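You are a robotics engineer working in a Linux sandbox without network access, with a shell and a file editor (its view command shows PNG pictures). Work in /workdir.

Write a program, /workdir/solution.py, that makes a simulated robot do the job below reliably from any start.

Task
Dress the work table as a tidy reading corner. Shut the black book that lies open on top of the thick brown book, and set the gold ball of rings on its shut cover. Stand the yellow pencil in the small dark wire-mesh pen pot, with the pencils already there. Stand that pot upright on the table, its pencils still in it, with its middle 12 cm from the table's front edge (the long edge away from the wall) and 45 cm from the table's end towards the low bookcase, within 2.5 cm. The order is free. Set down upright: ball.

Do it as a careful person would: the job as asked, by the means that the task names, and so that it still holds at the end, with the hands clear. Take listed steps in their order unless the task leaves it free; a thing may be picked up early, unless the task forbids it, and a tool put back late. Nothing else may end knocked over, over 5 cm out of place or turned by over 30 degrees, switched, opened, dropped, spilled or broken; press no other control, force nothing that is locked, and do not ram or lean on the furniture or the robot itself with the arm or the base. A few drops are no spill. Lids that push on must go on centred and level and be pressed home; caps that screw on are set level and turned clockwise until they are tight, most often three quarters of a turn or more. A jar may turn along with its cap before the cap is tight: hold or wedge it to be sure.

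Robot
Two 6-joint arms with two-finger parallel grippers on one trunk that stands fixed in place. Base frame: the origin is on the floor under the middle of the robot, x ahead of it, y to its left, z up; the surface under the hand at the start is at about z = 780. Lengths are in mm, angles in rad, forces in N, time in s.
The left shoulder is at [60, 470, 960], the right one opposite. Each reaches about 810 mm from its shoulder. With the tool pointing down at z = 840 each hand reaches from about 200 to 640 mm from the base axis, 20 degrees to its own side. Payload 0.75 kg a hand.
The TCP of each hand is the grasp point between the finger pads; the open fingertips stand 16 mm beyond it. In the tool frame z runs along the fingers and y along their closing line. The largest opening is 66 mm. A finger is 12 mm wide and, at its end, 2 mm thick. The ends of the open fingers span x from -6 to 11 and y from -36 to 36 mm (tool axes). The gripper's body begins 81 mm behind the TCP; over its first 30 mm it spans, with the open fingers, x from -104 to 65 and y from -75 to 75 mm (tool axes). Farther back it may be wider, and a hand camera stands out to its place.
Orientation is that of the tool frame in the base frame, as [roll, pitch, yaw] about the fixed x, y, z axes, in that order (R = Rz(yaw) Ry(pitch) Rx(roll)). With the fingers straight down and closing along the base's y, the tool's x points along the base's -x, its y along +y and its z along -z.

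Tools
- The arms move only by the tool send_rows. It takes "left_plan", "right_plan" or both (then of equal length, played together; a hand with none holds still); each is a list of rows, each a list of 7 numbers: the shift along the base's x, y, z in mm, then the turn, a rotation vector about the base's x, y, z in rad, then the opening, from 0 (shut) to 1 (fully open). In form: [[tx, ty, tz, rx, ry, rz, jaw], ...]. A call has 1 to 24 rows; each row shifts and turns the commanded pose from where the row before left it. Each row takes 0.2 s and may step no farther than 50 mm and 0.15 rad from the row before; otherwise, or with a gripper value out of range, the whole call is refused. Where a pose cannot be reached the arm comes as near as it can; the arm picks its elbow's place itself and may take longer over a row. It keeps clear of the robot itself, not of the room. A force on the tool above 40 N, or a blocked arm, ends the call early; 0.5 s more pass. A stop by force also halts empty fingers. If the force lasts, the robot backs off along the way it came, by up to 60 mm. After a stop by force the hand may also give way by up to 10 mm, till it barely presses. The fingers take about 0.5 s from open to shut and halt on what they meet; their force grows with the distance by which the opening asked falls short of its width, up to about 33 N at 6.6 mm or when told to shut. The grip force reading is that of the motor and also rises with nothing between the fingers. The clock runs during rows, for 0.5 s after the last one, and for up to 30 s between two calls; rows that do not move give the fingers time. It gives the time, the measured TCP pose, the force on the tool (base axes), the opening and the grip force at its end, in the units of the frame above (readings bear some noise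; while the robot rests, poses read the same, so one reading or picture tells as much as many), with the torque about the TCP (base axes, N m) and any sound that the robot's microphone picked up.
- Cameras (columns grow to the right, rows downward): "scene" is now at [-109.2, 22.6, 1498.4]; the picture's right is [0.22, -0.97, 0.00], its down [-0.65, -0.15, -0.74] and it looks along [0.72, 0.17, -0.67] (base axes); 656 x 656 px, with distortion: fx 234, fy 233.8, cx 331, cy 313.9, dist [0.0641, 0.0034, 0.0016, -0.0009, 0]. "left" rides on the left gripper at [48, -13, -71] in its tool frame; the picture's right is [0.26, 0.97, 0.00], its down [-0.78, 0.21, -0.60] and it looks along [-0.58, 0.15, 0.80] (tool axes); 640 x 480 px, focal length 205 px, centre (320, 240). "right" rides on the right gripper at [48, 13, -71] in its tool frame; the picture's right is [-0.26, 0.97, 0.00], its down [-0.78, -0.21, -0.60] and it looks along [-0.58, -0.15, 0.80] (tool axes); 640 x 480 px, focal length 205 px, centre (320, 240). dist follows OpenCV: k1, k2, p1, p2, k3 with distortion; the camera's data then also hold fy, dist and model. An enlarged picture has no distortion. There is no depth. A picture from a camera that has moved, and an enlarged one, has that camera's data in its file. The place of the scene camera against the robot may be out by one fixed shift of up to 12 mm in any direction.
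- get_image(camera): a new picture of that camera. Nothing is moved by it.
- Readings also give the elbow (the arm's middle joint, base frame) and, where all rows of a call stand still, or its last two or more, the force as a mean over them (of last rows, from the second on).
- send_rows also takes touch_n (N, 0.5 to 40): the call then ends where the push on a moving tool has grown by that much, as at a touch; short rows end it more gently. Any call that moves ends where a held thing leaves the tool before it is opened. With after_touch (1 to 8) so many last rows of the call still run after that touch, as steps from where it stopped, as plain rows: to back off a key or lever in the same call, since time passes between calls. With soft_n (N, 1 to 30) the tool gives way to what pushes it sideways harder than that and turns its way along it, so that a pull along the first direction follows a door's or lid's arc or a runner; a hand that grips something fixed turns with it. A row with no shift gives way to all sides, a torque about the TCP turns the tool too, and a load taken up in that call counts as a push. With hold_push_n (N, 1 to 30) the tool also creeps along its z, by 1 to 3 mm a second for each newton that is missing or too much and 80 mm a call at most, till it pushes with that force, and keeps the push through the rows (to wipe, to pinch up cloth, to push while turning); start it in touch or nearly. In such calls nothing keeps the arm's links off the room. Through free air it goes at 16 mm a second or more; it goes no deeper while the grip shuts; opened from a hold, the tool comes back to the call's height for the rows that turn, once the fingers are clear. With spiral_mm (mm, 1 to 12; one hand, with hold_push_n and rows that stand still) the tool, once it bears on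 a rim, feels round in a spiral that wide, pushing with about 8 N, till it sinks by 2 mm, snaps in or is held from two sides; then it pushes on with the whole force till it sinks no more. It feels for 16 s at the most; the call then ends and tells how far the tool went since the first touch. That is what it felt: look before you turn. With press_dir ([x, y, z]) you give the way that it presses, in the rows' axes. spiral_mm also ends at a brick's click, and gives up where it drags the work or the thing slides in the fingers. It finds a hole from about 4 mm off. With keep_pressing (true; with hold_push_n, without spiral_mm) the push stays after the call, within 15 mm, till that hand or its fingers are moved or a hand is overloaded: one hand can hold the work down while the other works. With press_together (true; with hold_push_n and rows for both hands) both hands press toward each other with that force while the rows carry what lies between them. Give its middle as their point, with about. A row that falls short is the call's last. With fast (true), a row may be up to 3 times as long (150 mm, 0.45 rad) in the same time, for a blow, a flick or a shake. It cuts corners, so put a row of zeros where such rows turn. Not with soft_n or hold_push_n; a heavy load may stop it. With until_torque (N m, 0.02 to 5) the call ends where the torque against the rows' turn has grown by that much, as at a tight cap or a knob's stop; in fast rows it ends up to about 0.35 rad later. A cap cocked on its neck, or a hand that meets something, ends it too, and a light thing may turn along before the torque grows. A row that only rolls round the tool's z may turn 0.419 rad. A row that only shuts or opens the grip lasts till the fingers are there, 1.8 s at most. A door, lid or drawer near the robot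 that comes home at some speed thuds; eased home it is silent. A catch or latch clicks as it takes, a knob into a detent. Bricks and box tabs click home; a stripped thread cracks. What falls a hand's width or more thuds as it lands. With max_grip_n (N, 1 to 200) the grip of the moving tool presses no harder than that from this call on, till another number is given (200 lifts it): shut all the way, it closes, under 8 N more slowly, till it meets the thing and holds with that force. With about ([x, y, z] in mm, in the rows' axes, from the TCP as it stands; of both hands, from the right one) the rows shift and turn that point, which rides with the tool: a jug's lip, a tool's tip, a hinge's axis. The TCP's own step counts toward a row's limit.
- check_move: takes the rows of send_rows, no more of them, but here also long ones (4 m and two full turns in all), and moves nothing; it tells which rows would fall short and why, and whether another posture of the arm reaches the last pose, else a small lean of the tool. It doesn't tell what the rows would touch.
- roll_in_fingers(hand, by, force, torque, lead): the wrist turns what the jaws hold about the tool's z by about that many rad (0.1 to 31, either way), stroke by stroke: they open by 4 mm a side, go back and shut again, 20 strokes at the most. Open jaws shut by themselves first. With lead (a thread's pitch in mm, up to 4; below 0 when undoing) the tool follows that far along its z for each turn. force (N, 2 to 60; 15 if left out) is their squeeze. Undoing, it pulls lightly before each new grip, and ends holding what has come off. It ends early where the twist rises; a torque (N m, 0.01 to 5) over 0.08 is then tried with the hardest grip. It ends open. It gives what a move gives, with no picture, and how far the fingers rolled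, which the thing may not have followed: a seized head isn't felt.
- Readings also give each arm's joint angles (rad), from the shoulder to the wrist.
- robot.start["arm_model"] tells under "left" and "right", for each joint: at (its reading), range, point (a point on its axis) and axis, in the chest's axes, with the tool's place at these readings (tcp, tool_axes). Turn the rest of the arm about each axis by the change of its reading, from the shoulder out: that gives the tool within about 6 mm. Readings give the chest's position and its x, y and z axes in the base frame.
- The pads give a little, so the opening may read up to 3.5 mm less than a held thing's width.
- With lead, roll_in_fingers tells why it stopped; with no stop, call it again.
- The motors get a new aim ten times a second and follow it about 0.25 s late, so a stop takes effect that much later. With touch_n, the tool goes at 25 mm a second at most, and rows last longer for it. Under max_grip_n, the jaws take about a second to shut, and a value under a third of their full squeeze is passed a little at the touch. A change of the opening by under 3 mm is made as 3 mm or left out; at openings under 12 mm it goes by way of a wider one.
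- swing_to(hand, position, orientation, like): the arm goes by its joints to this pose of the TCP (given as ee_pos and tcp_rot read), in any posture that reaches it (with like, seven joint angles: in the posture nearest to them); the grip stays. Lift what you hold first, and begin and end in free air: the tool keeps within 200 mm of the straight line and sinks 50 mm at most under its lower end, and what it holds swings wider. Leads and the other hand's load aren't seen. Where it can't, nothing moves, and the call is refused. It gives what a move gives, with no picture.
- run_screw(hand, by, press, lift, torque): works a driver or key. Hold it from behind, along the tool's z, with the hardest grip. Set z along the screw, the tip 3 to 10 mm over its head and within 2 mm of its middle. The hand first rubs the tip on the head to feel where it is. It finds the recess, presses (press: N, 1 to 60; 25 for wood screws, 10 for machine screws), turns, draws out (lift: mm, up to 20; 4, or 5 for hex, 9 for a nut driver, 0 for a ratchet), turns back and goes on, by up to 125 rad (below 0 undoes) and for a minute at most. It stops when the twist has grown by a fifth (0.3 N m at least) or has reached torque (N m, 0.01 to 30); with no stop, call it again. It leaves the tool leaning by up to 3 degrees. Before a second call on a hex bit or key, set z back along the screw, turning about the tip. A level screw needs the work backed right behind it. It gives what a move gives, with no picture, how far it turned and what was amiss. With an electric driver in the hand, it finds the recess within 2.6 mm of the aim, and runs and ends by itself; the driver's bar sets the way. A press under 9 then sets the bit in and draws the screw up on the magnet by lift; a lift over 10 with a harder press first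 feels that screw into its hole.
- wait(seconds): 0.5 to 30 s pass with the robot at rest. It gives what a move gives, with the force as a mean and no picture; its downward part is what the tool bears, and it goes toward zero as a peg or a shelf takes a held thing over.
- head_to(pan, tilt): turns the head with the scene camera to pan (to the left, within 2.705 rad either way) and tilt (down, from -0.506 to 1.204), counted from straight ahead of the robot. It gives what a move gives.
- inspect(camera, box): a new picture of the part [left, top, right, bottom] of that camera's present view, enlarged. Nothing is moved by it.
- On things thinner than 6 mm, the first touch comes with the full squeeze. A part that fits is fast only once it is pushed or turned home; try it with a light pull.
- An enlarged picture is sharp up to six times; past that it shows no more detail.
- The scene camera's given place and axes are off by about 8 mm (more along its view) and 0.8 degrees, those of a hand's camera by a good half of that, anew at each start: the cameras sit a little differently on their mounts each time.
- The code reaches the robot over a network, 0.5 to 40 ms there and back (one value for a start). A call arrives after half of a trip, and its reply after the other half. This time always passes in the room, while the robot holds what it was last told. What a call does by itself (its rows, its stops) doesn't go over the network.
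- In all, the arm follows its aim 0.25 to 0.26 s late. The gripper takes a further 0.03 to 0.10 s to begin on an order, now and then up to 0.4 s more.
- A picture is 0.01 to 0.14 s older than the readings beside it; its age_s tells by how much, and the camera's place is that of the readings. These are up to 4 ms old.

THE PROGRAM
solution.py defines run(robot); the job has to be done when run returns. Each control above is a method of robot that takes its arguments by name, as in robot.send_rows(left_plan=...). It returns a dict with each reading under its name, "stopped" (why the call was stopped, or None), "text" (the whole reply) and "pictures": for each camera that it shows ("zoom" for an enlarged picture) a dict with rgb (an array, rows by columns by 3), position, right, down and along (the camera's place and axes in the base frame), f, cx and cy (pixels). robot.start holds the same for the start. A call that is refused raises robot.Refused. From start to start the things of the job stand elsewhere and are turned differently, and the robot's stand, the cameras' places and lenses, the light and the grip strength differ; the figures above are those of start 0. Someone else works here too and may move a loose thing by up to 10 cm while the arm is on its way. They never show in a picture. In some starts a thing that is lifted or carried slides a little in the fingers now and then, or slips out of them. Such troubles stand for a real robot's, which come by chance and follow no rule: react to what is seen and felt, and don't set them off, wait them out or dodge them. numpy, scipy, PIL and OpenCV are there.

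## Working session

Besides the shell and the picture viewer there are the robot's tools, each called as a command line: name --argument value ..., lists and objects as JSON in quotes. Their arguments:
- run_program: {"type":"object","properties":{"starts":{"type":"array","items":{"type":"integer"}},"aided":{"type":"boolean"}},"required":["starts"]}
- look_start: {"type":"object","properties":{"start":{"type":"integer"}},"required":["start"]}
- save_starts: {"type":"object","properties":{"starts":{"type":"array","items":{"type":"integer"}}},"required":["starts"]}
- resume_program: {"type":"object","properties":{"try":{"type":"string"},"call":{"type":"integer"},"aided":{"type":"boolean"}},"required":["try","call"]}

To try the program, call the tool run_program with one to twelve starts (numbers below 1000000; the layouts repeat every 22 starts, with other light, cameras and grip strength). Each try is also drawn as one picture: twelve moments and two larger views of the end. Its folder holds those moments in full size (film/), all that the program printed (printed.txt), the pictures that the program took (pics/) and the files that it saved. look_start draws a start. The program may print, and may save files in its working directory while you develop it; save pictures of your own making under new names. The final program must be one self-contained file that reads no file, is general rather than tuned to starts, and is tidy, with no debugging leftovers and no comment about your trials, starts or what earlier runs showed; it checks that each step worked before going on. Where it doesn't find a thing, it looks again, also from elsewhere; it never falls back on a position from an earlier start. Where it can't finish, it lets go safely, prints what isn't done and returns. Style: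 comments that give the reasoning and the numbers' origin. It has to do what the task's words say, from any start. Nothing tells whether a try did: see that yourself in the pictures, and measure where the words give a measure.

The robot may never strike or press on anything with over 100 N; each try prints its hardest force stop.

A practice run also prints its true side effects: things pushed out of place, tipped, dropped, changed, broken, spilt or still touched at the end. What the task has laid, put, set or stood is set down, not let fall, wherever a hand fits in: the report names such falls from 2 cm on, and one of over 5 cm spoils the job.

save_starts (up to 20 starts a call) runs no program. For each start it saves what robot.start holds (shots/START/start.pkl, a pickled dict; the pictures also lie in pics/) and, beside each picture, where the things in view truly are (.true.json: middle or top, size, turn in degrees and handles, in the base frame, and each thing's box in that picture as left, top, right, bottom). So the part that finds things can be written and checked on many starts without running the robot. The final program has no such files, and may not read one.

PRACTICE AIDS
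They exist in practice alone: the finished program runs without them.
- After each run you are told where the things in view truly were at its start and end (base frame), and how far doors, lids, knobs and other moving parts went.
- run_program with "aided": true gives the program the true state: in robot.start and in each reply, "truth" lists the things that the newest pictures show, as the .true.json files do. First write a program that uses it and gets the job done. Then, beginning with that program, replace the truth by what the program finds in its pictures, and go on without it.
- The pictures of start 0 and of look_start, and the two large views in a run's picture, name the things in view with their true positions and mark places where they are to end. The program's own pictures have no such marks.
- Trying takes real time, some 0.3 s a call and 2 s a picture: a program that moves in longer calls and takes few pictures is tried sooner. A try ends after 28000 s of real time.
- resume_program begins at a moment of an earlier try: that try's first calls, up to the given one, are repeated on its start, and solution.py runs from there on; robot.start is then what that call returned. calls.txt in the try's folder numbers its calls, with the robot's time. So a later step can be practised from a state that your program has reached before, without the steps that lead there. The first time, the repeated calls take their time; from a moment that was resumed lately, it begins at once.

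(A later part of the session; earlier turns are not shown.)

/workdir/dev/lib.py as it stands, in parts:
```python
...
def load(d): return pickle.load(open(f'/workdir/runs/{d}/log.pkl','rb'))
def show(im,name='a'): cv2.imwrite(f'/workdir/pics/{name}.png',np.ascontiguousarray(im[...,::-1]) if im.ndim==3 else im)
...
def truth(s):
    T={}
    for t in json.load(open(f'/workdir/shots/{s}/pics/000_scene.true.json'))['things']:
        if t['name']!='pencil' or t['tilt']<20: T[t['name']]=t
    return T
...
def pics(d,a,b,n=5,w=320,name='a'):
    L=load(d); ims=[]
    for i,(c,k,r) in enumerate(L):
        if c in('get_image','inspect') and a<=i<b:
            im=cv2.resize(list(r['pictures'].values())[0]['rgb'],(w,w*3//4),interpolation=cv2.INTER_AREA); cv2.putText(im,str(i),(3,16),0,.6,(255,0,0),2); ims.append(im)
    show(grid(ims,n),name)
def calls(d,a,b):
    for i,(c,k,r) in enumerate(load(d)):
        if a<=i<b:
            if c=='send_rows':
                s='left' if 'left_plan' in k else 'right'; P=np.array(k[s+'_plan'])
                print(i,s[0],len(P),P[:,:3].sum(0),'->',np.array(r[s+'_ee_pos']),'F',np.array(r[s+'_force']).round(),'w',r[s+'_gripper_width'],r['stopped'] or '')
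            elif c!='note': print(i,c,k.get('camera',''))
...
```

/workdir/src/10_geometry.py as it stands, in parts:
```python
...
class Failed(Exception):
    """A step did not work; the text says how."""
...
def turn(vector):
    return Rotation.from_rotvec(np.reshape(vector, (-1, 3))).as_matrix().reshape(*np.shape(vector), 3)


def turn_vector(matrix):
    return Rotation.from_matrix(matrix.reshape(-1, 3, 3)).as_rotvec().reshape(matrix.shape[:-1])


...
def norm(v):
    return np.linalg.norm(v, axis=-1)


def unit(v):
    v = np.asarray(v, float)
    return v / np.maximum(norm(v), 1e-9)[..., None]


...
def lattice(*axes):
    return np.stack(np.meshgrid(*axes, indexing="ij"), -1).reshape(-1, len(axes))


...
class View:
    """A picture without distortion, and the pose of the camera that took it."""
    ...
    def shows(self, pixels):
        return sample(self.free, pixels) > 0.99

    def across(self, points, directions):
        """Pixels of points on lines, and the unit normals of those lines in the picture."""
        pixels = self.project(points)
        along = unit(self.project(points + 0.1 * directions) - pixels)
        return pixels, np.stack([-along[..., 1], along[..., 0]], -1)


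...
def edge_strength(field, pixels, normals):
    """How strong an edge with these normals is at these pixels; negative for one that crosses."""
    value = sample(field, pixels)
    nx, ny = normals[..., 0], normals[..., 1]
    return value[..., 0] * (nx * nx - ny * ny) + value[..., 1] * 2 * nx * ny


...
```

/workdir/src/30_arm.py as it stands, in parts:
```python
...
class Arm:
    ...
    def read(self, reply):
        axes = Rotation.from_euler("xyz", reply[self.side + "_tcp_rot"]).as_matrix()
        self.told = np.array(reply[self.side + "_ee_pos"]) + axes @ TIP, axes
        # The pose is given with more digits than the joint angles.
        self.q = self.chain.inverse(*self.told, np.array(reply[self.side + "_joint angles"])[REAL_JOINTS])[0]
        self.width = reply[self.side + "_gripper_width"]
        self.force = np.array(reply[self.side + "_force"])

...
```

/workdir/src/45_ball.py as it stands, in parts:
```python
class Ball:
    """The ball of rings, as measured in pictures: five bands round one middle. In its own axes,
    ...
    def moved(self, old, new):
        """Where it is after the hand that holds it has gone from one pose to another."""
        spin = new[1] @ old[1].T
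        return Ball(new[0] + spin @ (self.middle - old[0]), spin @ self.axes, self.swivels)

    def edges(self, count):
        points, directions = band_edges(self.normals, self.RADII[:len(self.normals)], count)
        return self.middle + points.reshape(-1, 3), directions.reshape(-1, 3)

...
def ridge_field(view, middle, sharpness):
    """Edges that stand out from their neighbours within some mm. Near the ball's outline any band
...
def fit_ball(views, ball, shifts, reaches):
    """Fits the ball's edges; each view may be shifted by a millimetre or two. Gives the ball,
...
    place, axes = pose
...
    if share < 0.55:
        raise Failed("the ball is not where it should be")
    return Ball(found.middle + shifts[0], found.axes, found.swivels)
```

```bash
cd /workdir && cat >> src/45_ball.py <<'E'


def refit_ball(view, ball, pose, ranges):
    """Seeks the ball in one near view, within ranges of shifts along a hand's axes and of a turn
    about its closing line. From so near, its size tells its distance to half a millimetre."""
    place, axes = pose
    tried = lattice(*[np.arange(-size, size + 0.001, step) for size, step in zip(ranges, (2, 2, 2, 0.02))])
    places, spins = place + tried[:, :3] @ axes.T, turn(tried[:, 3:] * axes[:, 1])
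    points, directions = ball.edges(24)
    pixels, normals = view.across(places[:, None] + (points - place) @ np.swapaxes(spins, 1, 2),
                                  directions @ np.swapaxes(spins, 1, 2))
    best = (edge_strength(ridge_field(view, ball.middle, 0.8)[0], pixels, normals) * view.shows(pixels)).mean(1).argmax()
    fits = [fit_ball([view], guess, np.zeros((1, 3)), (4, 2.5, 1.5, 1.0))
            for guess in (ball, ball.moved(pose, (places[best], spins[best] @ axes)))]
    found, shifts, share = max(fits, key=lambda fit: fit[2])
    # The right pose finds over 0.65 of its edges, a wrong one under 0.45.
    if share < 0.55:
        raise Failed("the ball is not where it should be")
    return Ball(found.middle + shifts[0], found.axes, found.swivels)
E
cat > dev/q2.py <<'E'
exec(open('/workdir/dev/lib.py').read())
S=pickle.load(open('/workdir/dev/ballshots.pkl','rb'))
def mk(x):
    v=View.__new__(View); v.__dict__.update(x); return v
rng=np.random.default_rng(0)
for d,i,vs,b,pose,holds in S:
    if (d.endswith('27') and 230<i<400) or (d.endswith('31') and i>200): continue
    vs=[mk(v) for v in vs]; b=Ball(*b); t=f'{d} {i} {holds}'
    for ang,sh in ((0.05,2),(0.1,3),(0.2,4),(0.35,5),(0.45,6)):
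        R=turn(ang*holds*pose[1][:,1]*rng.choice([-1,1])); dv=unit(rng.normal(size=3)*[1,0 if holds else 1,1])@pose[1].T*sh*(1 if holds else 1.5)
        g=b.moved(pose,(pose[0]+dv,R@pose[1])); t0=time.time()
        try:
            f=refit_ball(vs[0],g,pose,(8,0,6,0.5) if holds else (10,10,10,0))
            t+=f' | {norm(f.middle-b.middle):.1f} {np.degrees(norm(turn_vector(f.axes@b.axes.T))):.1f}'
        except Failed: t+=' | FAIL'
    print(t,f'{time.time()-t0:.1f}s',flush=True)
E
python dev/q2.py
```

```text
015_start30 173 False | 0.0 0.0 | 0.0 0.0 | 0.1 0.0 | 0.0 0.0 | 0.0 0.0 0.4s
015_start30 176 False | 0.0 0.0 | 0.0 0.0 | 0.0 0.0 | 0.0 0.0 | 0.1 0.0 0.4s
015_start30 187 True | 0.2 0.1 | 0.1 0.0 | 0.0 0.0 | 0.1 0.0 | 0.0 0.0 0.4s
015_start30 194 True | 0.0 0.0 | 0.1 0.0 | 0.0 0.0 | 0.1 0.0 | 0.0 0.0 0.4s
015_start38 181 False | 0.3 0.1 | 0.2 0.1 | 0.3 0.1 | 0.2 0.1 | 0.1 0.1 0.4s
015_start38 186 False | 0.0 0.0 | 0.0 0.0 | 0.0 0.0 | 0.0 0.0 | 0.0 0.0 0.3s
015_start38 197 True | 0.1 0.0 | 0.2 0.1 | 0.1 0.1 | 0.2 0.0 | 0.1 0.1 0.4s
015_start38 202 True | 0.0 0.0 | 0.1 0.0 | 0.2 0.1 | 0.1 0.1 | 0.2 0.1 0.4s
015_start27 174 False | 0.0 0.0 | 0.0 0.0 | 0.0 0.0 | 0.0 0.0 | 0.0 0.0 0.4s
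015_start27 177 False | 0.1 0.0 | 0.1 0.0 | 0.0 0.0 | 0.0 0.0 | 0.1 0.0 0.4s
015_start27 188 True | 0.1 0.1 | 0.0 0.0 | 0.0 0.1 | 0.0 0.0 | 0.0 0.0 0.4s
015_start27 222 False | 0.0 0.0 | 0.0 0.0 | 0.0 0.0 | 0.0 0.0 | 0.0 0.0 0.4s
015_start27 225 False | 0.0 0.0 | 0.0 0.0 | 0.0 0.0 | 0.0 0.0 | 0.0 0.0 0.4s
015_start27 424 False | 0.0 0.0 | 0.0 0.0 | 0.0 0.0 | 0.0 0.0 | 0.0 0.0 0.4s
015_start27 428 False | 0.0 0.0 | 0.0 0.0 | 0.1 0.1 | 0.1 0.0 | 0.0 0.0 0.4s
015_start27 444 True | 0.0 0.2 | 0.0 0.1 | 0.1 0.1 | 0.1 0.1 | 0.0 0.1 0.4s
015_start27 450 True | 0.2 0.8 | 0.1 0.1 | 0.3 0.6 | 0.3 0.8 | 0.1 0.1 0.4s
015_start31 170 False | 0.0 0.0 | 0.0 0.0 | 0.0 0.0 | 0.0 0.0 | 0.1 0.0 0.4s
015_start31 195 False | 0.0 0.0 | 0.0 0.0 | 0.0 0.0 | 0.0 0.0 | 0.0 0.0 0.3s
```

```bash
cd /workdir && grep -n -A10 plan_pencil runs/015_start27/dev.txt | head -16 && cat > dev/q.py <<'E'
exec(open('/workdir/dev/lib.py').read())
calls('015_start27',118,150)
pics('015_start27',116,160,4,400)
E
python dev/q.py; ls runs/015_start27 runs/015_start27/film
```

```text
10:116 plan_pencil left [-1.0, 128.0, 0.55, -0.0] 0.8
11-125 refit_pencil [0.  1.2 0. ] 0.48
12-130 touch_down [ 1.3 -1.2  1. ] 0.7
13-133 touch_down [ 1.4 -0.3  0.9] 0.4
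14-134 grip 5.9
15-134 plan_standing left [-2.36, 4.0] 1.3
16-142 refit_pencil [-0.3  1.4 -5. ] 0.71
17-142 plan_standing left [0.0, 4.0] 0.7
18-160 standing_pencil 0.69
19-161 survey pot [-2.2 -0.7] pencil [309.7 240.2 864.1] book [419.4 -74.3] [0.3 0. ] ball [ 279.  -219.   828.5]
20-167 find_ball 2 [ 279.  -218.1  831.7] tilt 17.3 share 0.84
118 l 9 [ 64.9 -76.1 -72.4] -> [547.  297.2 981.9] F [-32.   6.  -8.] w 24.2 
119 l 2 [0. 0. 0.] -> [547.6 296.7 981.7] F [-31.   6.  -6.] w 24.2 
120 get_image left
121 l 9 [  11.5    4.3 -128.6] -> [557.3 297.  857.7] F [ 7. -2.  6.] w 24.2 
122 l 2 [0. 0. 0.] -> [557.3 297.2 856.8] F [ 7. -3.  6.] w 24.2 
123 get_image left
124 inspect left
125 l 6 [ 11.   -0.5 -41.7] -> [564.5 298.7 812.4] F [-22.   3.   4.] w 24.2 
126 l 1 [-1.8 -3.5 -1.1] -> [564.9 298.5 810.6] F [-22.   4.   4.] w 24.2 
127 l 5 [ -0.6  -2.5 -13.3] -> [565.2 296.1 798.6] F [-3.  3.  6.] w 23.9 
128 l 4 [-5.4  3.3 -6.6] -> [564.9 296.6 798.5] F [-12.   1.   5.] w 24.5 
129 l 1 [ 5.7 -2.3 12.1] -> [565.3 296.3 799.4] F [-27.   5.   2.] w 24.2 
130 l 3 [0. 0. 0.] -> [565.5 296.2 799.9] F [-8.  2.  2.] w 13.0 
131 l 3 [-1.8  0.9  1.8] -> [565.4 297.1 799.4] F [18. -2.  0.] w 13.0 
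132 l 1 [ 1.8  0.  -2.3] -> [565.4 297.1 799.3] F [-4.  2.  2.] w 13.0 
133 l 3 [0. 0. 0.] -> [565.5 297.  799.3] F [-5.  1.  2.] w 5.9 
134 l 10 [-25.  -33.1   7.8] -> [542.8 268.8 798.5] F [28. -2. -1.] w 5.9 
135 l 21 [ -0.5  -3.1 185.7] -> [542.4 260.9 993.5] F [-33.   7.  -9.] w 5.9 
136 l 24 [-71.2 -52.   78.4] -> [ 477.7  208.2 1060.7] F [24. -7.  7.] w 5.9 
137 l 24 [-94.2 -16.4  30.6] -> [ 385.1  190.3 1099.3] F [16. -5.  5.] w 5.6 
138 l 22 [-87.6  20.1 -21.9] -> [ 293.1  210.6 1082.4] F [13. -2.  4.] w 5.6 
139 l 2 [0. 0. 0.] -> [ 292.9  210.6 1082.5] F [11. -3.  4.] w 5.6 
140 get_image left
141 inspect scene
142 l 6 [  4.6  -1.2 -53.1] -> [ 293.6  209.4 1037.5] F [2. 0. 7.] w 5.6 
143 l 2 [0. 0. 0.] -> [ 293.5  209.4 1037.1] F [1. 0. 7.] w 5.6 
144 get_image left
145 l 1 [3.6 1.  2.8] -> [ 294.6  210.2 1035.7] F [-8.  2. -0.] w 5.6 
146 l 1 [ 2.8 -1.4  8.3] -> [ 297.7  209.  1041.5] F [-12.   2.  -4.] w 5.6 
147 l 1 [-4.8  2.2 -5.4] -> [ 297.3  209.7 1040.9] F [ 2. -4.  5.] w 5.6 
148 l 1 [-2.8  0.4 -2.5] -> [ 294.8  210.6 1036.6] F [ 5. -4.  3.] w 5.6 
149 l 22 [  -0.5   -0.3 -115.1] -> [294.5 211.6 926.1] F [3. 1. 6.] w 5.3 
runs/015_start27:
calls.txt
dev.txt
film
film.png
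log.pkl
pics
printed.txt
solution.py

runs/015_start27/film:
00_0s.png
01_38s.png
02_62s.png
03_97s.png
04_129s.png
05_192s.png
06_243s.png
07_339s.png
08_419s.png
09_581s.png
10_684s.png
11_791s.png
```

View /workdir/pics/a.png

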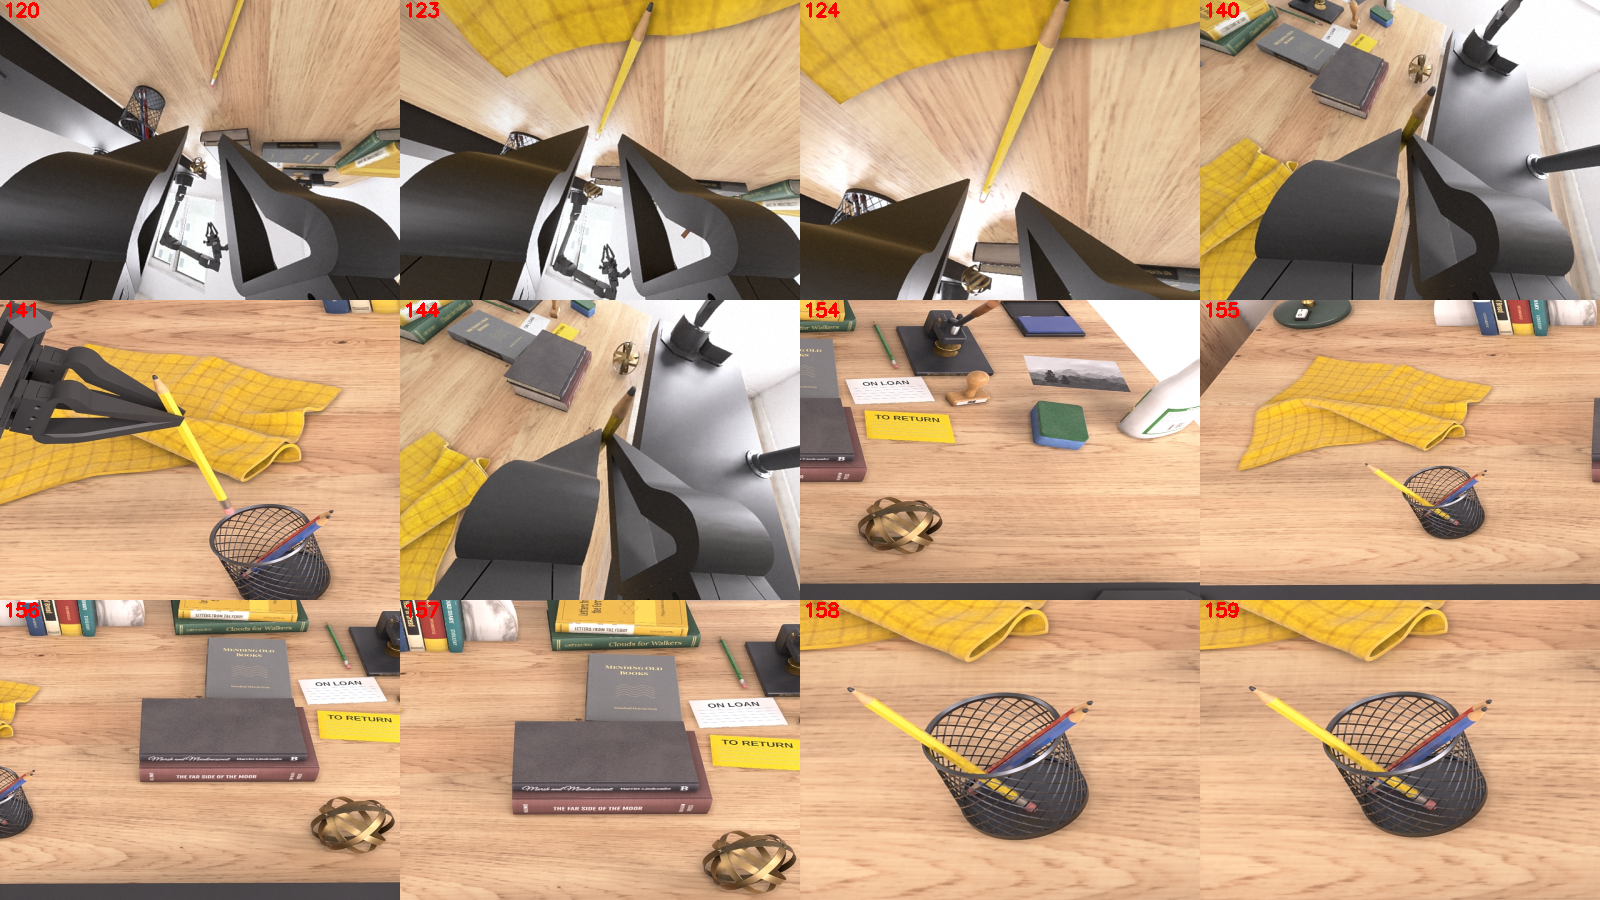

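```bash
cd /workdir && sed -n 128,140p runs/015_start27/calls.txt && cat mk && cat > solution.py <<'E'
import numpy as np, cv2
def run(robot):
    ims=[]
    def shot():
        a=robot.inspect(camera='left',box=[200,0,520,240])['pictures']['zoom']['rgb']
        b=robot.inspect(camera='scene',box=[150,190,290,295])['pictures']['zoom']['rgb']
        ims.append(np.vstack([cv2.resize(a,(320,240),interpolation=cv2.INTER_AREA),cv2.resize(b,(320,240),interpolation=cv2.INTER_AREA)]))
    shot()
    for d in ([-9,-12,4],[-9,-12,2],[-9,-12,1],[-9,-12,1],[-9,-12,1],[0,0,20],[0,0,25],[0,0,30],[0,0,40]):
        r=robot.send_rows(left_plan=[[d[0]/4,d[1]/4,d[2]/4,0,0,0,0]]*4); print(r['left_ee_pos'],r['left_gripper_width'])
        shot()
    cv2.imwrite('seq.png',np.vstack([np.hstack(ims[:5]),np.hstack(ims[5:])])[...,::-1])
E
```

```text
128 173.9 s send_rows
129 174.6 s send_rows
130 175.9 s send_rows
131 177.1 s send_rows
132 177.8 s send_rows
133 179.1 s send_rows
134 181.7 s send_rows
135 186.4 s send_rows
136 191.7 s send_rows
137 197.1 s send_rows
138 202.2 s send_rows
139 203.1 s send_rows
140 203.1 s get_image
#!/bin/sh
cd /workdir; if [ -n "$1" ]; then cat src/*.py dev/log.py dev/$1.py > solution.py; else cat src/*.py > solution.py; fi; python dev/check.py
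```

resume_program --try "015_start27" --call 133

```text
start 27: the program ran to its end; ended at 191 s after 29 calls; force stops 0; side effects: yellow pencil is still touched; picture: runs/016_start27/film.png
truly, at the start (base frame, mm): pencil middle [537.0, 259.0, 786.0], turned 55.0 degrees; pen pot middle [530.0, 100.0, 829.0], turned -90.0 degrees; cover of marsh and meadowsweet middle [348.0, -101.0, 852.0], turned to 169.5 degrees (shut 0.0, open 185.0); ring ball ornament middle [277.0, -237.0, 829.0], turned 129.0 degrees; book middle [479.0, -101.0, 825.0], turned -90.0 degrees; work table top top [616.0, -50.0, 780.0], turned -90.0 degrees; inner swivel ring middle [277.0, -237.0, 829.0], turned to 0.4 degrees (shut 0.0, open 360.0); middle swivel ring middle [277.0, -237.0, 829.0], turned to 0.0 degrees (shut 0.0, open 360.0); outer swivel ring middle [277.0, -237.0, 829.0], turned to 0.4 degrees (shut 0.0, open 360.0); pages of marsh and meadowsweet middle [477.0, -101.0, 833.0], turned to -0.0 degrees (shut 0.0, open 180.0); cover of the far side of the moor middle [474.0, -100.0, 819.0], turned to -0.0 degrees (shut 0.0, open 185.0); pages of the far side of the moor middle [468.0, -100.0, 809.0], turned to -0.0 degrees (shut 0.0, open 180.0); pencil middle [520.0, 84.0, 857.0], turned -91.0 degrees; pencil middle [533.0, 83.0, 856.0], turned -99.0 degrees; loan card middle [530.0, -310.0, 781.0], turned -96.0 degrees
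truly, at the end (base frame, mm): pencil middle [492.0, 199.0, 890.0], turned 54.0 degrees; pen pot middle [320.0, 196.0, 829.0], turned -94.0 degrees; cover of marsh and meadowsweet middle [486.0, -92.0, 837.0], turned to -0.0 degrees (shut 0.0, open 185.0); ring ball ornament middle [277.0, -237.0, 829.0], turned 129.0 degrees; book middle [482.0, -92.0, 825.0], turned -90.0 degrees; work table top top [616.0, -50.0, 780.0], turned -90.0 degrees; pencil middle [323.0, 179.0, 856.0], turned -104.0 degrees; pencil middle [314.0, 181.0, 856.0], turned -101.0 degrees; microfibre cloth middle [624.0, 474.0, 783.0], its own corners [[457.0, 654.0, 783.0], [448.0, 328.0, 786.0], [772.0, 307.0, 783.0], [781.0, 633.0, 789.0]], 100% lying open; pages of marsh and meadowsweet middle [480.0, -92.0, 833.0], turned to -0.0 degrees (shut 0.0, open 180.0); cover of the far side of the moor middle [474.0, -100.0, 819.0], turned to -0.0 degrees (shut 0.0, open 185.0); pages of the far side of the moor middle [468.0, -100.0, 809.0], turned to -0.0 degrees (shut 0.0, open 180.0); book middle [470.0, -100.0, 790.0], turned -90.0 degrees; spray bottle middle [530.0, -675.0, 915.0], turned 110.0 degrees; book middle [901.0, 191.0, 882.0], turned 89.0 degrees; pages of a year of bread middle [899.0, 181.0, 882.0], turned to -0.0 degrees (shut 0.0, open 180.0)
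truly, parts that move: cover of marsh and meadowsweet turns from 0 (shut) to 185 (open) degrees: 169.5 at the start, -0 to 169.5 on the way, -0 at the end; inner swivel ring turns from 0 (shut) to 360 (open) degrees: 0.4 at the start, 0.4 to 0.4 on the way, 0.4 at the end; middle swivel ring turns from 0 (shut) to 360 (open) degrees: 0 at the start, 0 to 0 on the way, 0 at the end; outer swivel ring turns from 0 (shut) to 360 (open) degrees: 0.4 at the start, 0.4 to 0.4 on the way, 0.4 at the end; pages of marsh and meadowsweet turns from 0 (shut) to 180 (open) degrees: -0 at the start, -0 to -0 on the way, -0 at the end; cover of the far side of the moor turns from 0 (shut) to 185 (open) degrees: -0 at the start, -0 to -0 on the way, -0 at the end; pages of the far side of the moor turns from 0 (shut) to 180 (open) degrees: -0 at the start, -0 to -0 on the way, -0 at the end; embosser lever turns from 0 (shut) to 34 (open) degrees: -0 at the start, -0 to -0 on the way, -0 at the end
[560.7, 291.0, 798.4] 5.9
[549.3, 277.1, 798.6] 5.9
[540.4, 265.5, 798.7] 5.9
[529.4, 252.9, 798.6] 5.9
[521.4, 241.5, 798.6] 5.9
[516.4, 238.3, 809.6] 5.9
[516.4, 238.0, 833.8] 5.9
[519.4, 237.3, 863.8] 5.9
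[520.3, 236.7, 902.7] 5.9
```

View /workdir/runs/016_start27/seq.png

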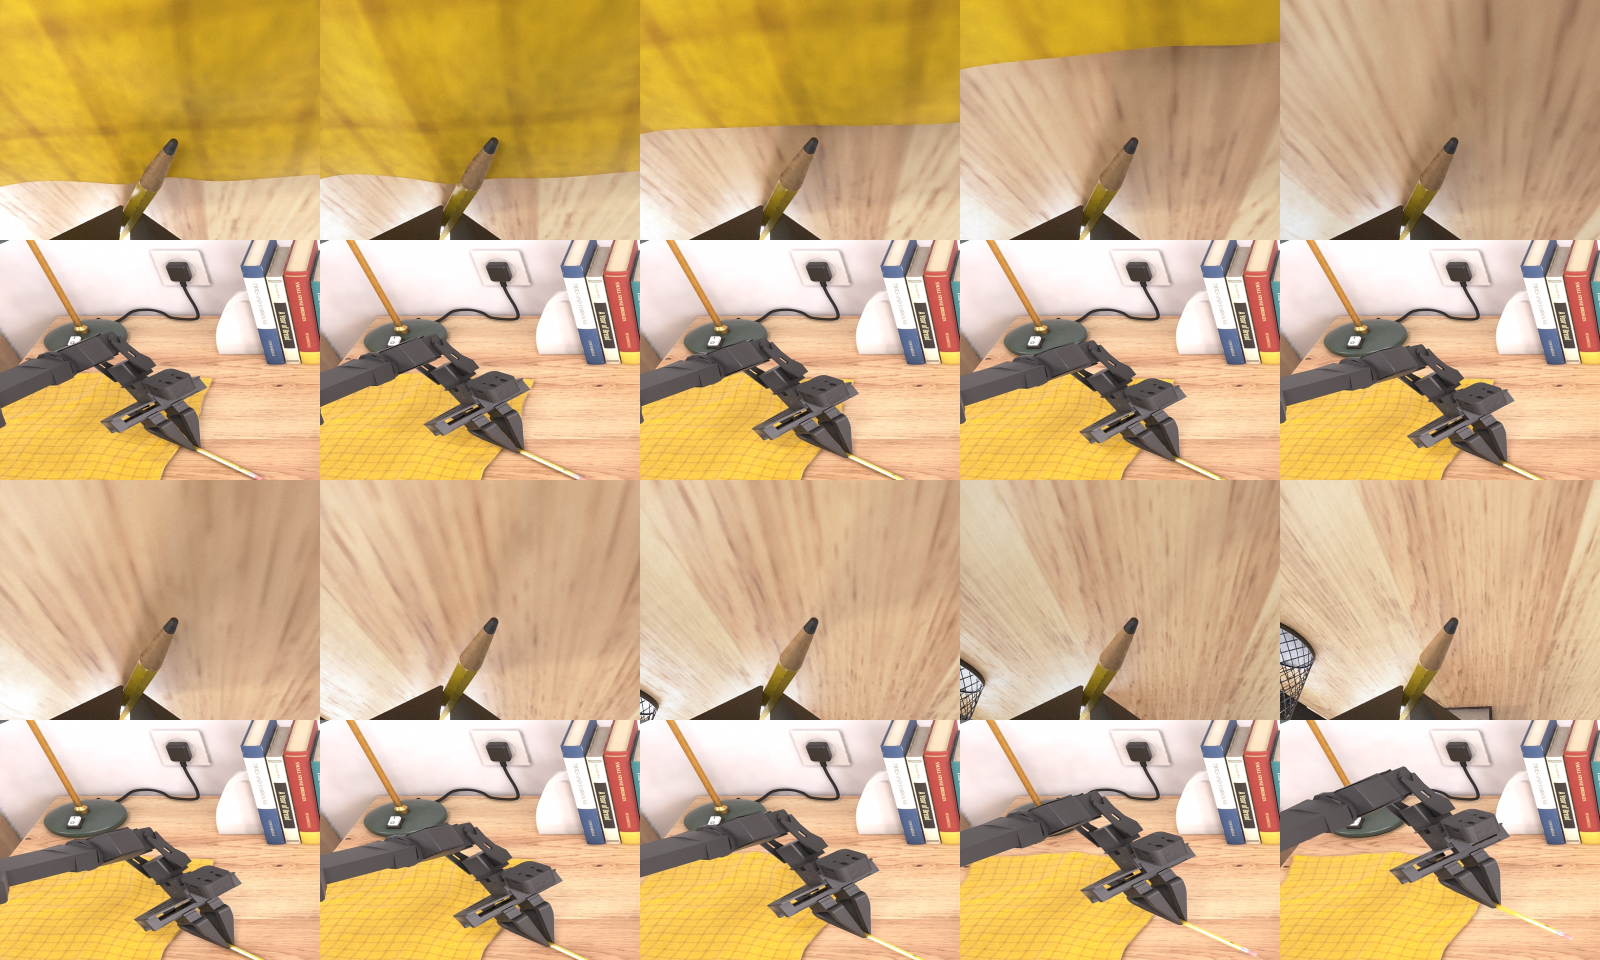

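```bash
cd /workdir && cat > solution.py <<'E'
import numpy as np, cv2
def run(robot):
    ims=[]
    def shot():
        a=robot.inspect(camera='left',box=[160,0,560,300])['pictures']['zoom']['rgb']
        b=robot.inspect(camera='scene',box=[190,230,290,305])['pictures']['zoom']['rgb']
        ims.append(np.vstack([cv2.resize(a,(400,300),interpolation=cv2.INTER_AREA),cv2.resize(b,(400,300),interpolation=cv2.INTER_AREA)]))
    shot()
    for d in ([0,0,15],[0,0,15],[0,0,20],[0,0,25],[0,0,30],[0,0,40],[0,0,40]):
        r=robot.send_rows(left_plan=[[d[0]/2,d[1]/2,d[2]/2,0,0,0,0]]*2); print(r['left_ee_pos'],r['left_gripper_width'])
        shot()
    cv2.imwrite('seq.png',np.vstack([np.hstack(ims[:4]),np.hstack(ims[4:])])[...,::-1])
E
```

```text
(no output)
```

resume_program --try "015_start27" --call 134

```text
start 27: the program ran to its end; ended at 188 s after 23 calls; force stops 0; side effects: cloth was pushed out of place; yellow pencil is still touched; picture: runs/017_start27/film.png
truly, at the start (base frame, mm): pencil middle [537.0, 259.0, 786.0], turned 55.0 degrees; pen pot middle [530.0, 100.0, 829.0], turned -90.0 degrees; cover of marsh and meadowsweet middle [348.0, -101.0, 852.0], turned to 169.5 degrees (shut 0.0, open 185.0); ring ball ornament middle [277.0, -237.0, 829.0], turned 129.0 degrees; book middle [479.0, -101.0, 825.0], turned -90.0 degrees; work table top top [616.0, -50.0, 780.0], turned -90.0 degrees; inner swivel ring middle [277.0, -237.0, 829.0], turned to 0.4 degrees (shut 0.0, open 360.0); middle swivel ring middle [277.0, -237.0, 829.0], turned to 0.0 degrees (shut 0.0, open 360.0); outer swivel ring middle [277.0, -237.0, 829.0], turned to 0.4 degrees (shut 0.0, open 360.0); pages of marsh and meadowsweet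 middle [477.0, -101.0, 833.0], turned to -0.0 degrees (shut 0.0, open 180.0); cover of the far side of the moor middle [474.0, -100.0, 819.0], turned to -0.0 degrees (shut 0.0, open 185.0); pages of the far side of the moor middle [468.0, -100.0, 809.0], turned to -0.0 degrees (shut 0.0, open 180.0); pencil middle [520.0, 84.0, 857.0], turned -91.0 degrees; pencil middle [533.0, 83.0, 856.0], turned -99.0 degrees; loan card middle [530.0, -310.0, 781.0], turned -96.0 degrees
truly, at the end (base frame, mm): pencil middle [516.0, 226.0, 969.0], turned 54.0 degrees; pen pot middle [320.0, 196.0, 829.0], turned -94.0 degrees; cover of marsh and meadowsweet middle [486.0, -92.0, 837.0], turned to -0.0 degrees (shut 0.0, open 185.0); ring ball ornament middle [277.0, -237.0, 829.0], turned 129.0 degrees; book middle [482.0, -92.0, 825.0], turned -90.0 degrees; work table top top [616.0, -50.0, 780.0], turned -90.0 degrees; microfibre cloth middle [584.0, 372.0, 824.0], its own corners [[424.0, 504.0, 783.0], [512.0, 214.0, 872.0], [637.0, 187.0, 822.0], [741.0, 487.0, 790.0]], 64% lying open; pencil middle [323.0, 179.0, 856.0], turned -104.0 degrees; pencil middle [314.0, 181.0, 856.0], turned -101.0 degrees; book middle [906.0, 222.0, 894.0], turned 89.0 degrees; pages of tides and harbours middle [904.0, 209.0, 894.0], turned to -0.0 degrees (shut 0.0, open 180.0); book middle [901.0, 191.0, 882.0], turned 89.0 degrees; pages of a year of bread middle [899.0, 181.0, 882.0], turned to -0.0 degrees (shut 0.0, open 180.0); spray bottle middle [530.0, -675.0, 915.0], turned 110.0 degrees; cover of tides and harbours middle [910.0, 201.0, 894.0], turned to -0.0 degrees (shut 0.0, open 185.0); marble bookend middle [900.0, 275.0, 847.0], turned 90.0 degrees
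truly, parts that move: cover of marsh and meadowsweet turns from 0 (shut) to 185 (open) degrees: 169.5 at the start, -0 to 169.5 on the way, -0 at the end; inner swivel ring turns from 0 (shut) to 360 (open) degrees: 0.4 at the start, 0.4 to 0.4 on the way, 0.4 at the end; middle swivel ring turns from 0 (shut) to 360 (open) degrees: 0 at the start, 0 to 0 on the way, 0 at the end; outer swivel ring turns from 0 (shut) to 360 (open) degrees: 0.4 at the start, 0.4 to 0.4 on the way, 0.4 at the end; pages of marsh and meadowsweet turns from 0 (shut) to 180 (open) degrees: -0 at the start, -0 to -0 on the way, -0 at the end; cover of the far side of the moor turns from 0 (shut) to 185 (open) degrees: -0 at the start, -0 to -0 on the way, -0 at the end; pages of the far side of the moor turns from 0 (shut) to 180 (open) degrees: -0 at the start, -0 to -0 on the way, -0 at the end; pages of tides and harbours turns from 0 (shut) to 180 (open) degrees: -0 at the start, -0 to -0 on the way, -0 at the end
[538.0, 265.5, 803.7] 5.9
[536.7, 265.3, 816.7] 5.9
[536.6, 265.1, 837.5] 5.9
[537.5, 265.0, 861.7] 5.9
[538.8, 265.1, 891.2] 5.9
[541.1, 264.7, 930.4] 5.9
[542.9, 264.1, 981.8] 5.9
```

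View /workdir/runs/017_start27/seq.png

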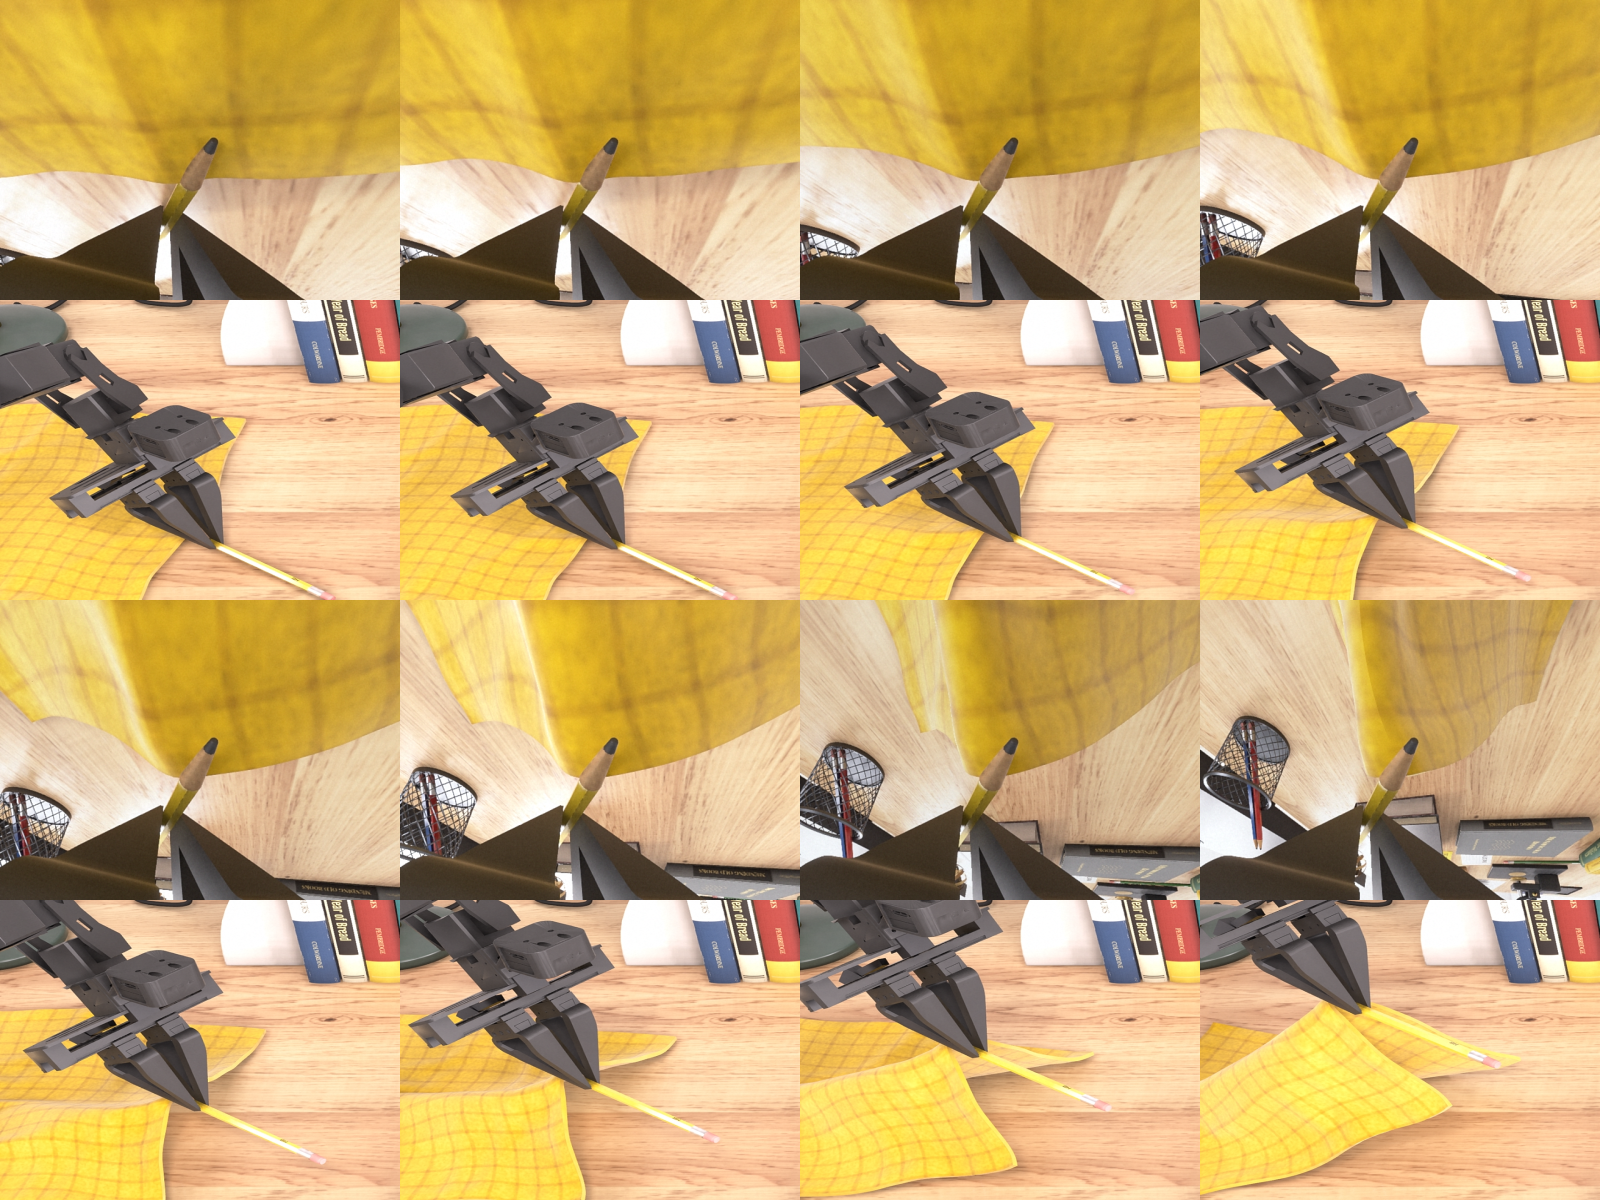

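```bash
cd /workdir && cat > solution.py <<'E'
import numpy as np, cv2
def run(robot):
    ims=[]
    def shot(t):
        a=cv2.resize(robot.inspect(camera='left',box=[160,0,560,300])['pictures']['zoom']['rgb'],(320,240),interpolation=cv2.INTER_AREA)
        cv2.putText(a,t,(3,20),0,.7,(255,0,0),2); ims.append(a)
    u=np.array([.574,.819,0]); s=np.array([-.819,.574,0]); z=np.array([0,0,1.]); O=np.zeros(3)
    def go(t,*rows,**k):
        r=robot.send_rows(left_plan=[[*map(float,a),*map(float,b),0] for a,b in rows],**k); print(t,r['left_ee_pos'],r['left_gripper_width'],r['stopped']); shot(t)
    shot('0')
    go('back',*[(u*8,O)]*5)
    go('draw',*[(-u*8,O)]*5)
    go('back',*[(u*8,O)]*5)
    go('draw',*[(-u*8,O)]*5)
    go('back',*[(u*8,O)]*5)
    go('jerk',(-u*40,O))
    go('back',*[(u*8,O)]*5)
    go('up',(z*10,O),(z*10,O))
    go('roll',*[(O,u*.12)]*4)
    go('roll',*[(O,-u*.12)]*8)
    go('roll',*[(O,u*.12)]*4)
    go('pitch',*[(O,s*.1)]*3)
    go('draw',*[(-u*8,O)]*5)
    go('shake',(z*30,O),(-z*30,O),(z*30,O),(-z*30,O),(z*30,O),(-z*30,O))
    cv2.imwrite('seq.png',np.vstack([np.hstack(ims[i:i+5]) for i in (0,5,10)])[...,::-1])
E
```

```text
(no output)
```

resume_program --try "015_start27" --call 134

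```text
start 27: the program ran to its end; ended at 202 s after 29 calls; force stops 0; side effects: cloth was pushed out of place; yellow pencil is still touched; picture: runs/018_start27/film.png
truly, at the start (base frame, mm): pencil middle [537.0, 259.0, 786.0], turned 55.0 degrees; pen pot middle [530.0, 100.0, 829.0], turned -90.0 degrees; cover of marsh and meadowsweet middle [348.0, -101.0, 852.0], turned to 169.5 degrees (shut 0.0, open 185.0); ring ball ornament middle [277.0, -237.0, 829.0], turned 129.0 degrees; book middle [479.0, -101.0, 825.0], turned -90.0 degrees; work table top top [616.0, -50.0, 780.0], turned -90.0 degrees; inner swivel ring middle [277.0, -237.0, 829.0], turned to 0.4 degrees (shut 0.0, open 360.0); middle swivel ring middle [277.0, -237.0, 829.0], turned to 0.0 degrees (shut 0.0, open 360.0); outer swivel ring middle [277.0, -237.0, 829.0], turned to 0.4 degrees (shut 0.0, open 360.0); pages of marsh and meadowsweet middle [477.0, -101.0, 833.0], turned to -0.0 degrees (shut 0.0, open 180.0); cover of the far side of the moor middle [474.0, -100.0, 819.0], turned to -0.0 degrees (shut 0.0, open 185.0); pages of the far side of the moor middle [468.0, -100.0, 809.0], turned to -0.0 degrees (shut 0.0, open 180.0); pencil middle [520.0, 84.0, 857.0], turned -91.0 degrees; pencil middle [533.0, 83.0, 856.0], turned -99.0 degrees; loan card middle [530.0, -310.0, 781.0], turned -96.0 degrees
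truly, at the end (base frame, mm): pencil middle [511.0, 223.0, 832.0], turned 55.0 degrees; pen pot middle [320.0, 196.0, 829.0], turned -94.0 degrees; cover of marsh and meadowsweet middle [486.0, -92.0, 837.0], turned to -0.0 degrees (shut 0.0, open 185.0); ring ball ornament middle [277.0, -237.0, 829.0], turned 129.0 degrees; book middle [482.0, -92.0, 825.0], turned -90.0 degrees; work table top top [616.0, -50.0, 780.0], turned -90.0 degrees; microfibre cloth middle [601.0, 422.0, 785.0], its own corners [[445.0, 612.0, 783.0], [428.0, 284.0, 786.0], [733.0, 246.0, 783.0], [768.0, 569.0, 789.0]], 100% lying open; pencil middle [323.0, 179.0, 856.0], turned -104.0 degrees; pencil middle [314.0, 181.0, 856.0], turned -101.0 degrees; pages of marsh and meadowsweet middle [480.0, -92.0, 833.0], turned to -0.0 degrees (shut 0.0, open 180.0); marble bookend middle [900.0, 275.0, 847.0], turned 90.0 degrees; cover of the far side of the moor middle [474.0, -100.0, 819.0], turned to -0.0 degrees (shut 0.0, open 185.0); pages of the far side of the moor middle [468.0, -100.0, 809.0], turned to -0.0 degrees (shut 0.0, open 180.0); book middle [901.0, 191.0, 882.0], turned 89.0 degrees; book middle [470.0, -100.0, 790.0], turned -90.0 degrees; book middle [906.0, 222.0, 894.0], turned 89.0 degrees
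truly, parts that move: cover of marsh and meadowsweet turns from 0 (shut) to 185 (open) degrees: 169.5 at the start, -0 to 169.5 on the way, -0 at the end; inner swivel ring turns from 0 (shut) to 360 (open) degrees: 0.4 at the start, 0.4 to 0.4 on the way, 0.4 at the end; middle swivel ring turns from 0 (shut) to 360 (open) degrees: 0 at the start, 0 to 0 on the way, 0 at the end; outer swivel ring turns from 0 (shut) to 360 (open) degrees: 0.4 at the start, 0.4 to 0.4 on the way, 0.4 at the end; pages of marsh and meadowsweet turns from 0 (shut) to 180 (open) degrees: -0 at the start, -0 to -0 on the way, -0 at the end; cover of the far side of the moor turns from 0 (shut) to 185 (open) degrees: -0 at the start, -0 to -0 on the way, -0 at the end; pages of the far side of the moor turns from 0 (shut) to 180 (open) degrees: -0 at the start, -0 to -0 on the way, -0 at the end; pages of tides and harbours turns from 0 (shut) to 180 (open) degrees: -0 at the start, -0 to -0 on the way, -0 at the end
back [562.4, 291.9, 808.4] 5.9 None
draw [541.7, 269.2, 798.7] 5.3 None
back [561.6, 293.9, 810.6] 5.3 None
draw [540.9, 269.2, 798.4] 5.3 None
back [561.3, 292.2, 809.7] 5.3 None
jerk [541.7, 266.8, 798.5] 5.3 None
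back [563.2, 294.1, 808.8] 5.3 None
up [558.4, 294.9, 811.1] 5.3 None
roll [562.4, 295.8, 828.6] 5.3 None
roll [557.7, 293.1, 814.9] 5.3 None
roll [560.8, 297.6, 830.2] 5.3 None
pitch [559.2, 294.0, 828.8] 5.3 None
draw [536.1, 265.0, 813.8] 5.3 None
shake [537.4, 264.7, 830.6] 5.3 None
```

View /workdir/runs/018_start27/seq.png

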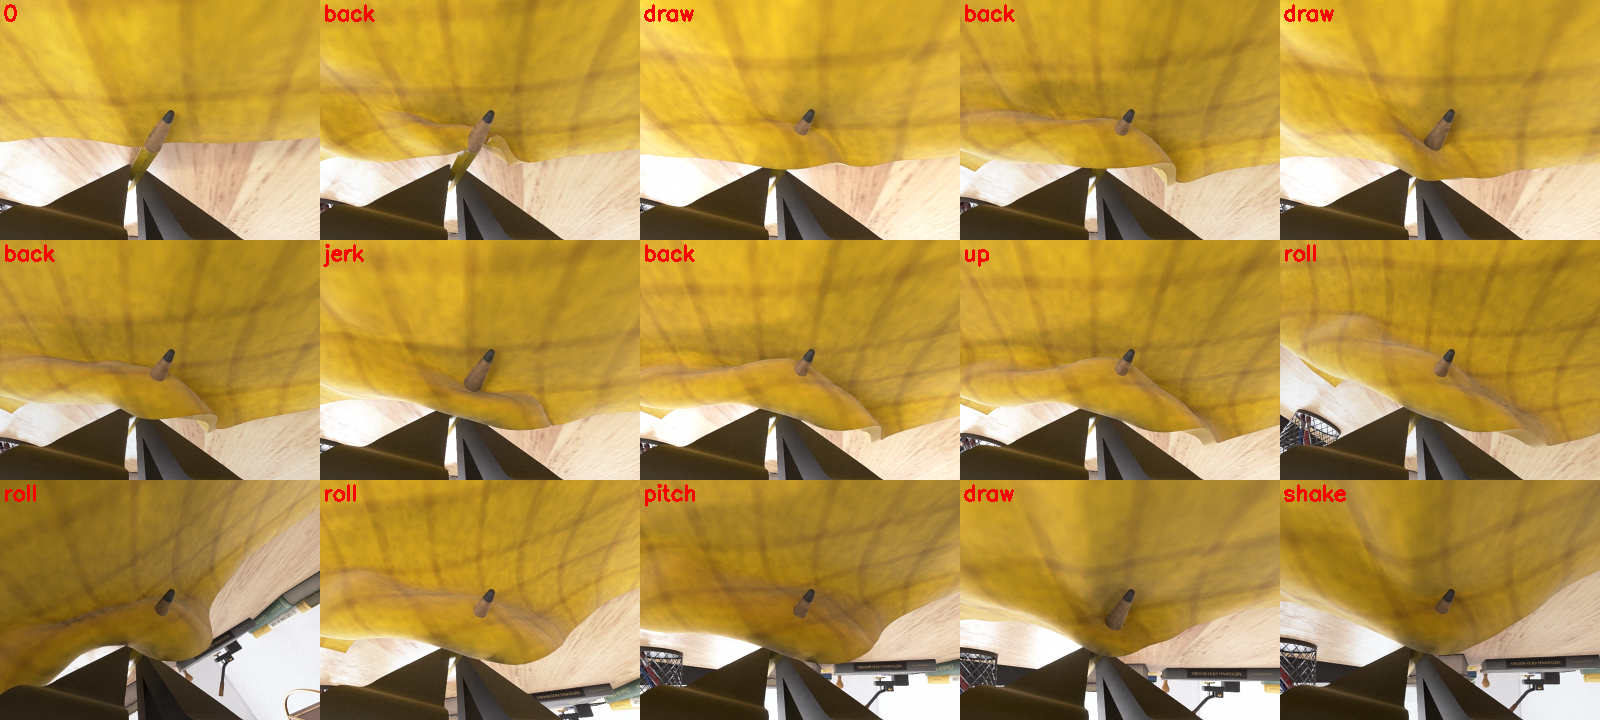

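```bash
cd /workdir && python - <<'E'
exec(open('/workdir/dev/lib.py').read())
print({k:v for k,v in truth(5).get('microfibre cloth',{}).items() if k!='box'})
for s in range(22):
    T=truth(s); p=T['pencil']; print(s,p['centre'],round(p['yaw']),p['tilt'],end=' | ')
L=load('015_start27'); a=L[124][2]['pictures']['zoom']['rgb']; print(a.shape)
L2=load('014_start5')
print([(i,k) for i,(c,k,r) in enumerate(L2) if c=='inspect' and k['camera']=='left'])
h,w=a.shape[:2]; show(cv2.resize(a[:h//3,w//2-60:w//2+int(w/3)-60],None,fx=3,fy=3,interpolation=cv2.INTER_CUBIC))
E
cat > solution.py <<'E'
import numpy as np, cv2
def run(robot):
    ims=[]
    def shot(t):
        a=cv2.resize(robot.inspect(camera='left',box=[260,80,460,230])['pictures']['zoom']['rgb'],(400,300),interpolation=cv2.INTER_AREA)
        cv2.putText(a,t,(3,20),0,.7,(255,0,0),2); ims.append(a)
    u=np.array([.574,.819,0]); s=np.array([-.819,.574,0]); z=np.array([0,0,1.]); O=np.zeros(3)
    def go(t,*rows,**k):
        r=robot.send_rows(left_plan=[[*map(float,a),*map(float,b),0] for a,b in rows],**k); print(t,r['left_ee_pos'],r['left_gripper_width'],r['stopped']); shot(t)
    shot('0')
    go('up',(z*20,O))
    go('up',(z*15,O))
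    go('up',(z*15,O))
    cv2.imwrite('seq.png',np.hstack(ims)[...,::-1])
E
```

```text
{}
0 [575.0, 253.0, 784.0] -160 0 | 1 [548.0, 180.0, 784.0] -90 0 | 2 [538.0, 144.0, 784.0] -43 0 | 3 [565.0, 171.0, 784.0] 30 0 | 4 [531.0, 127.0, 784.0] -146 0 | 5 [537.0, 259.0, 786.0] 55 7 | 6 [539.0, 226.0, 784.0] -49 0 | 7 [529.0, 148.0, 784.0] 177 0 | 8 [604.0, 176.0, 784.0] -3 0 | 9 [587.0, 212.0, 784.0] -36 0 | 10 [528.0, 190.0, 784.0] -160 0 | 11 [548.0, 130.0, 784.0] -90 0 | 12 [548.0, 130.0, 784.0] -90 0 | 13 [553.0, 169.0, 784.0] -33 0 | 14 [546.0, 173.0, 784.0] -39 0 | 15 [540.0, 188.0, 784.0] 180 0 | 16 [597.0, 190.0, 785.0] 71 1 | 17 [541.0, 243.0, 784.0] -68 0 | 18 [539.0, 138.0, 784.0] -173 0 | 19 [605.0, 223.0, 784.0] 22 0 | 20 [548.0, 180.0, 784.0] -90 0 | 21 [548.0, 180.0, 784.0] -90 0 | (480, 640, 3)
[(13, {'camera': 'left', 'box': [200, 130, 440, 310]}), (15, {'camera': 'left', 'box': [200, 130, 440, 310]}), (54, {'camera': 'left', 'box': [202, 69, 532, 317]}), (134, {'camera': 'left', 'box': [137, 39, 499, 310]})]
```

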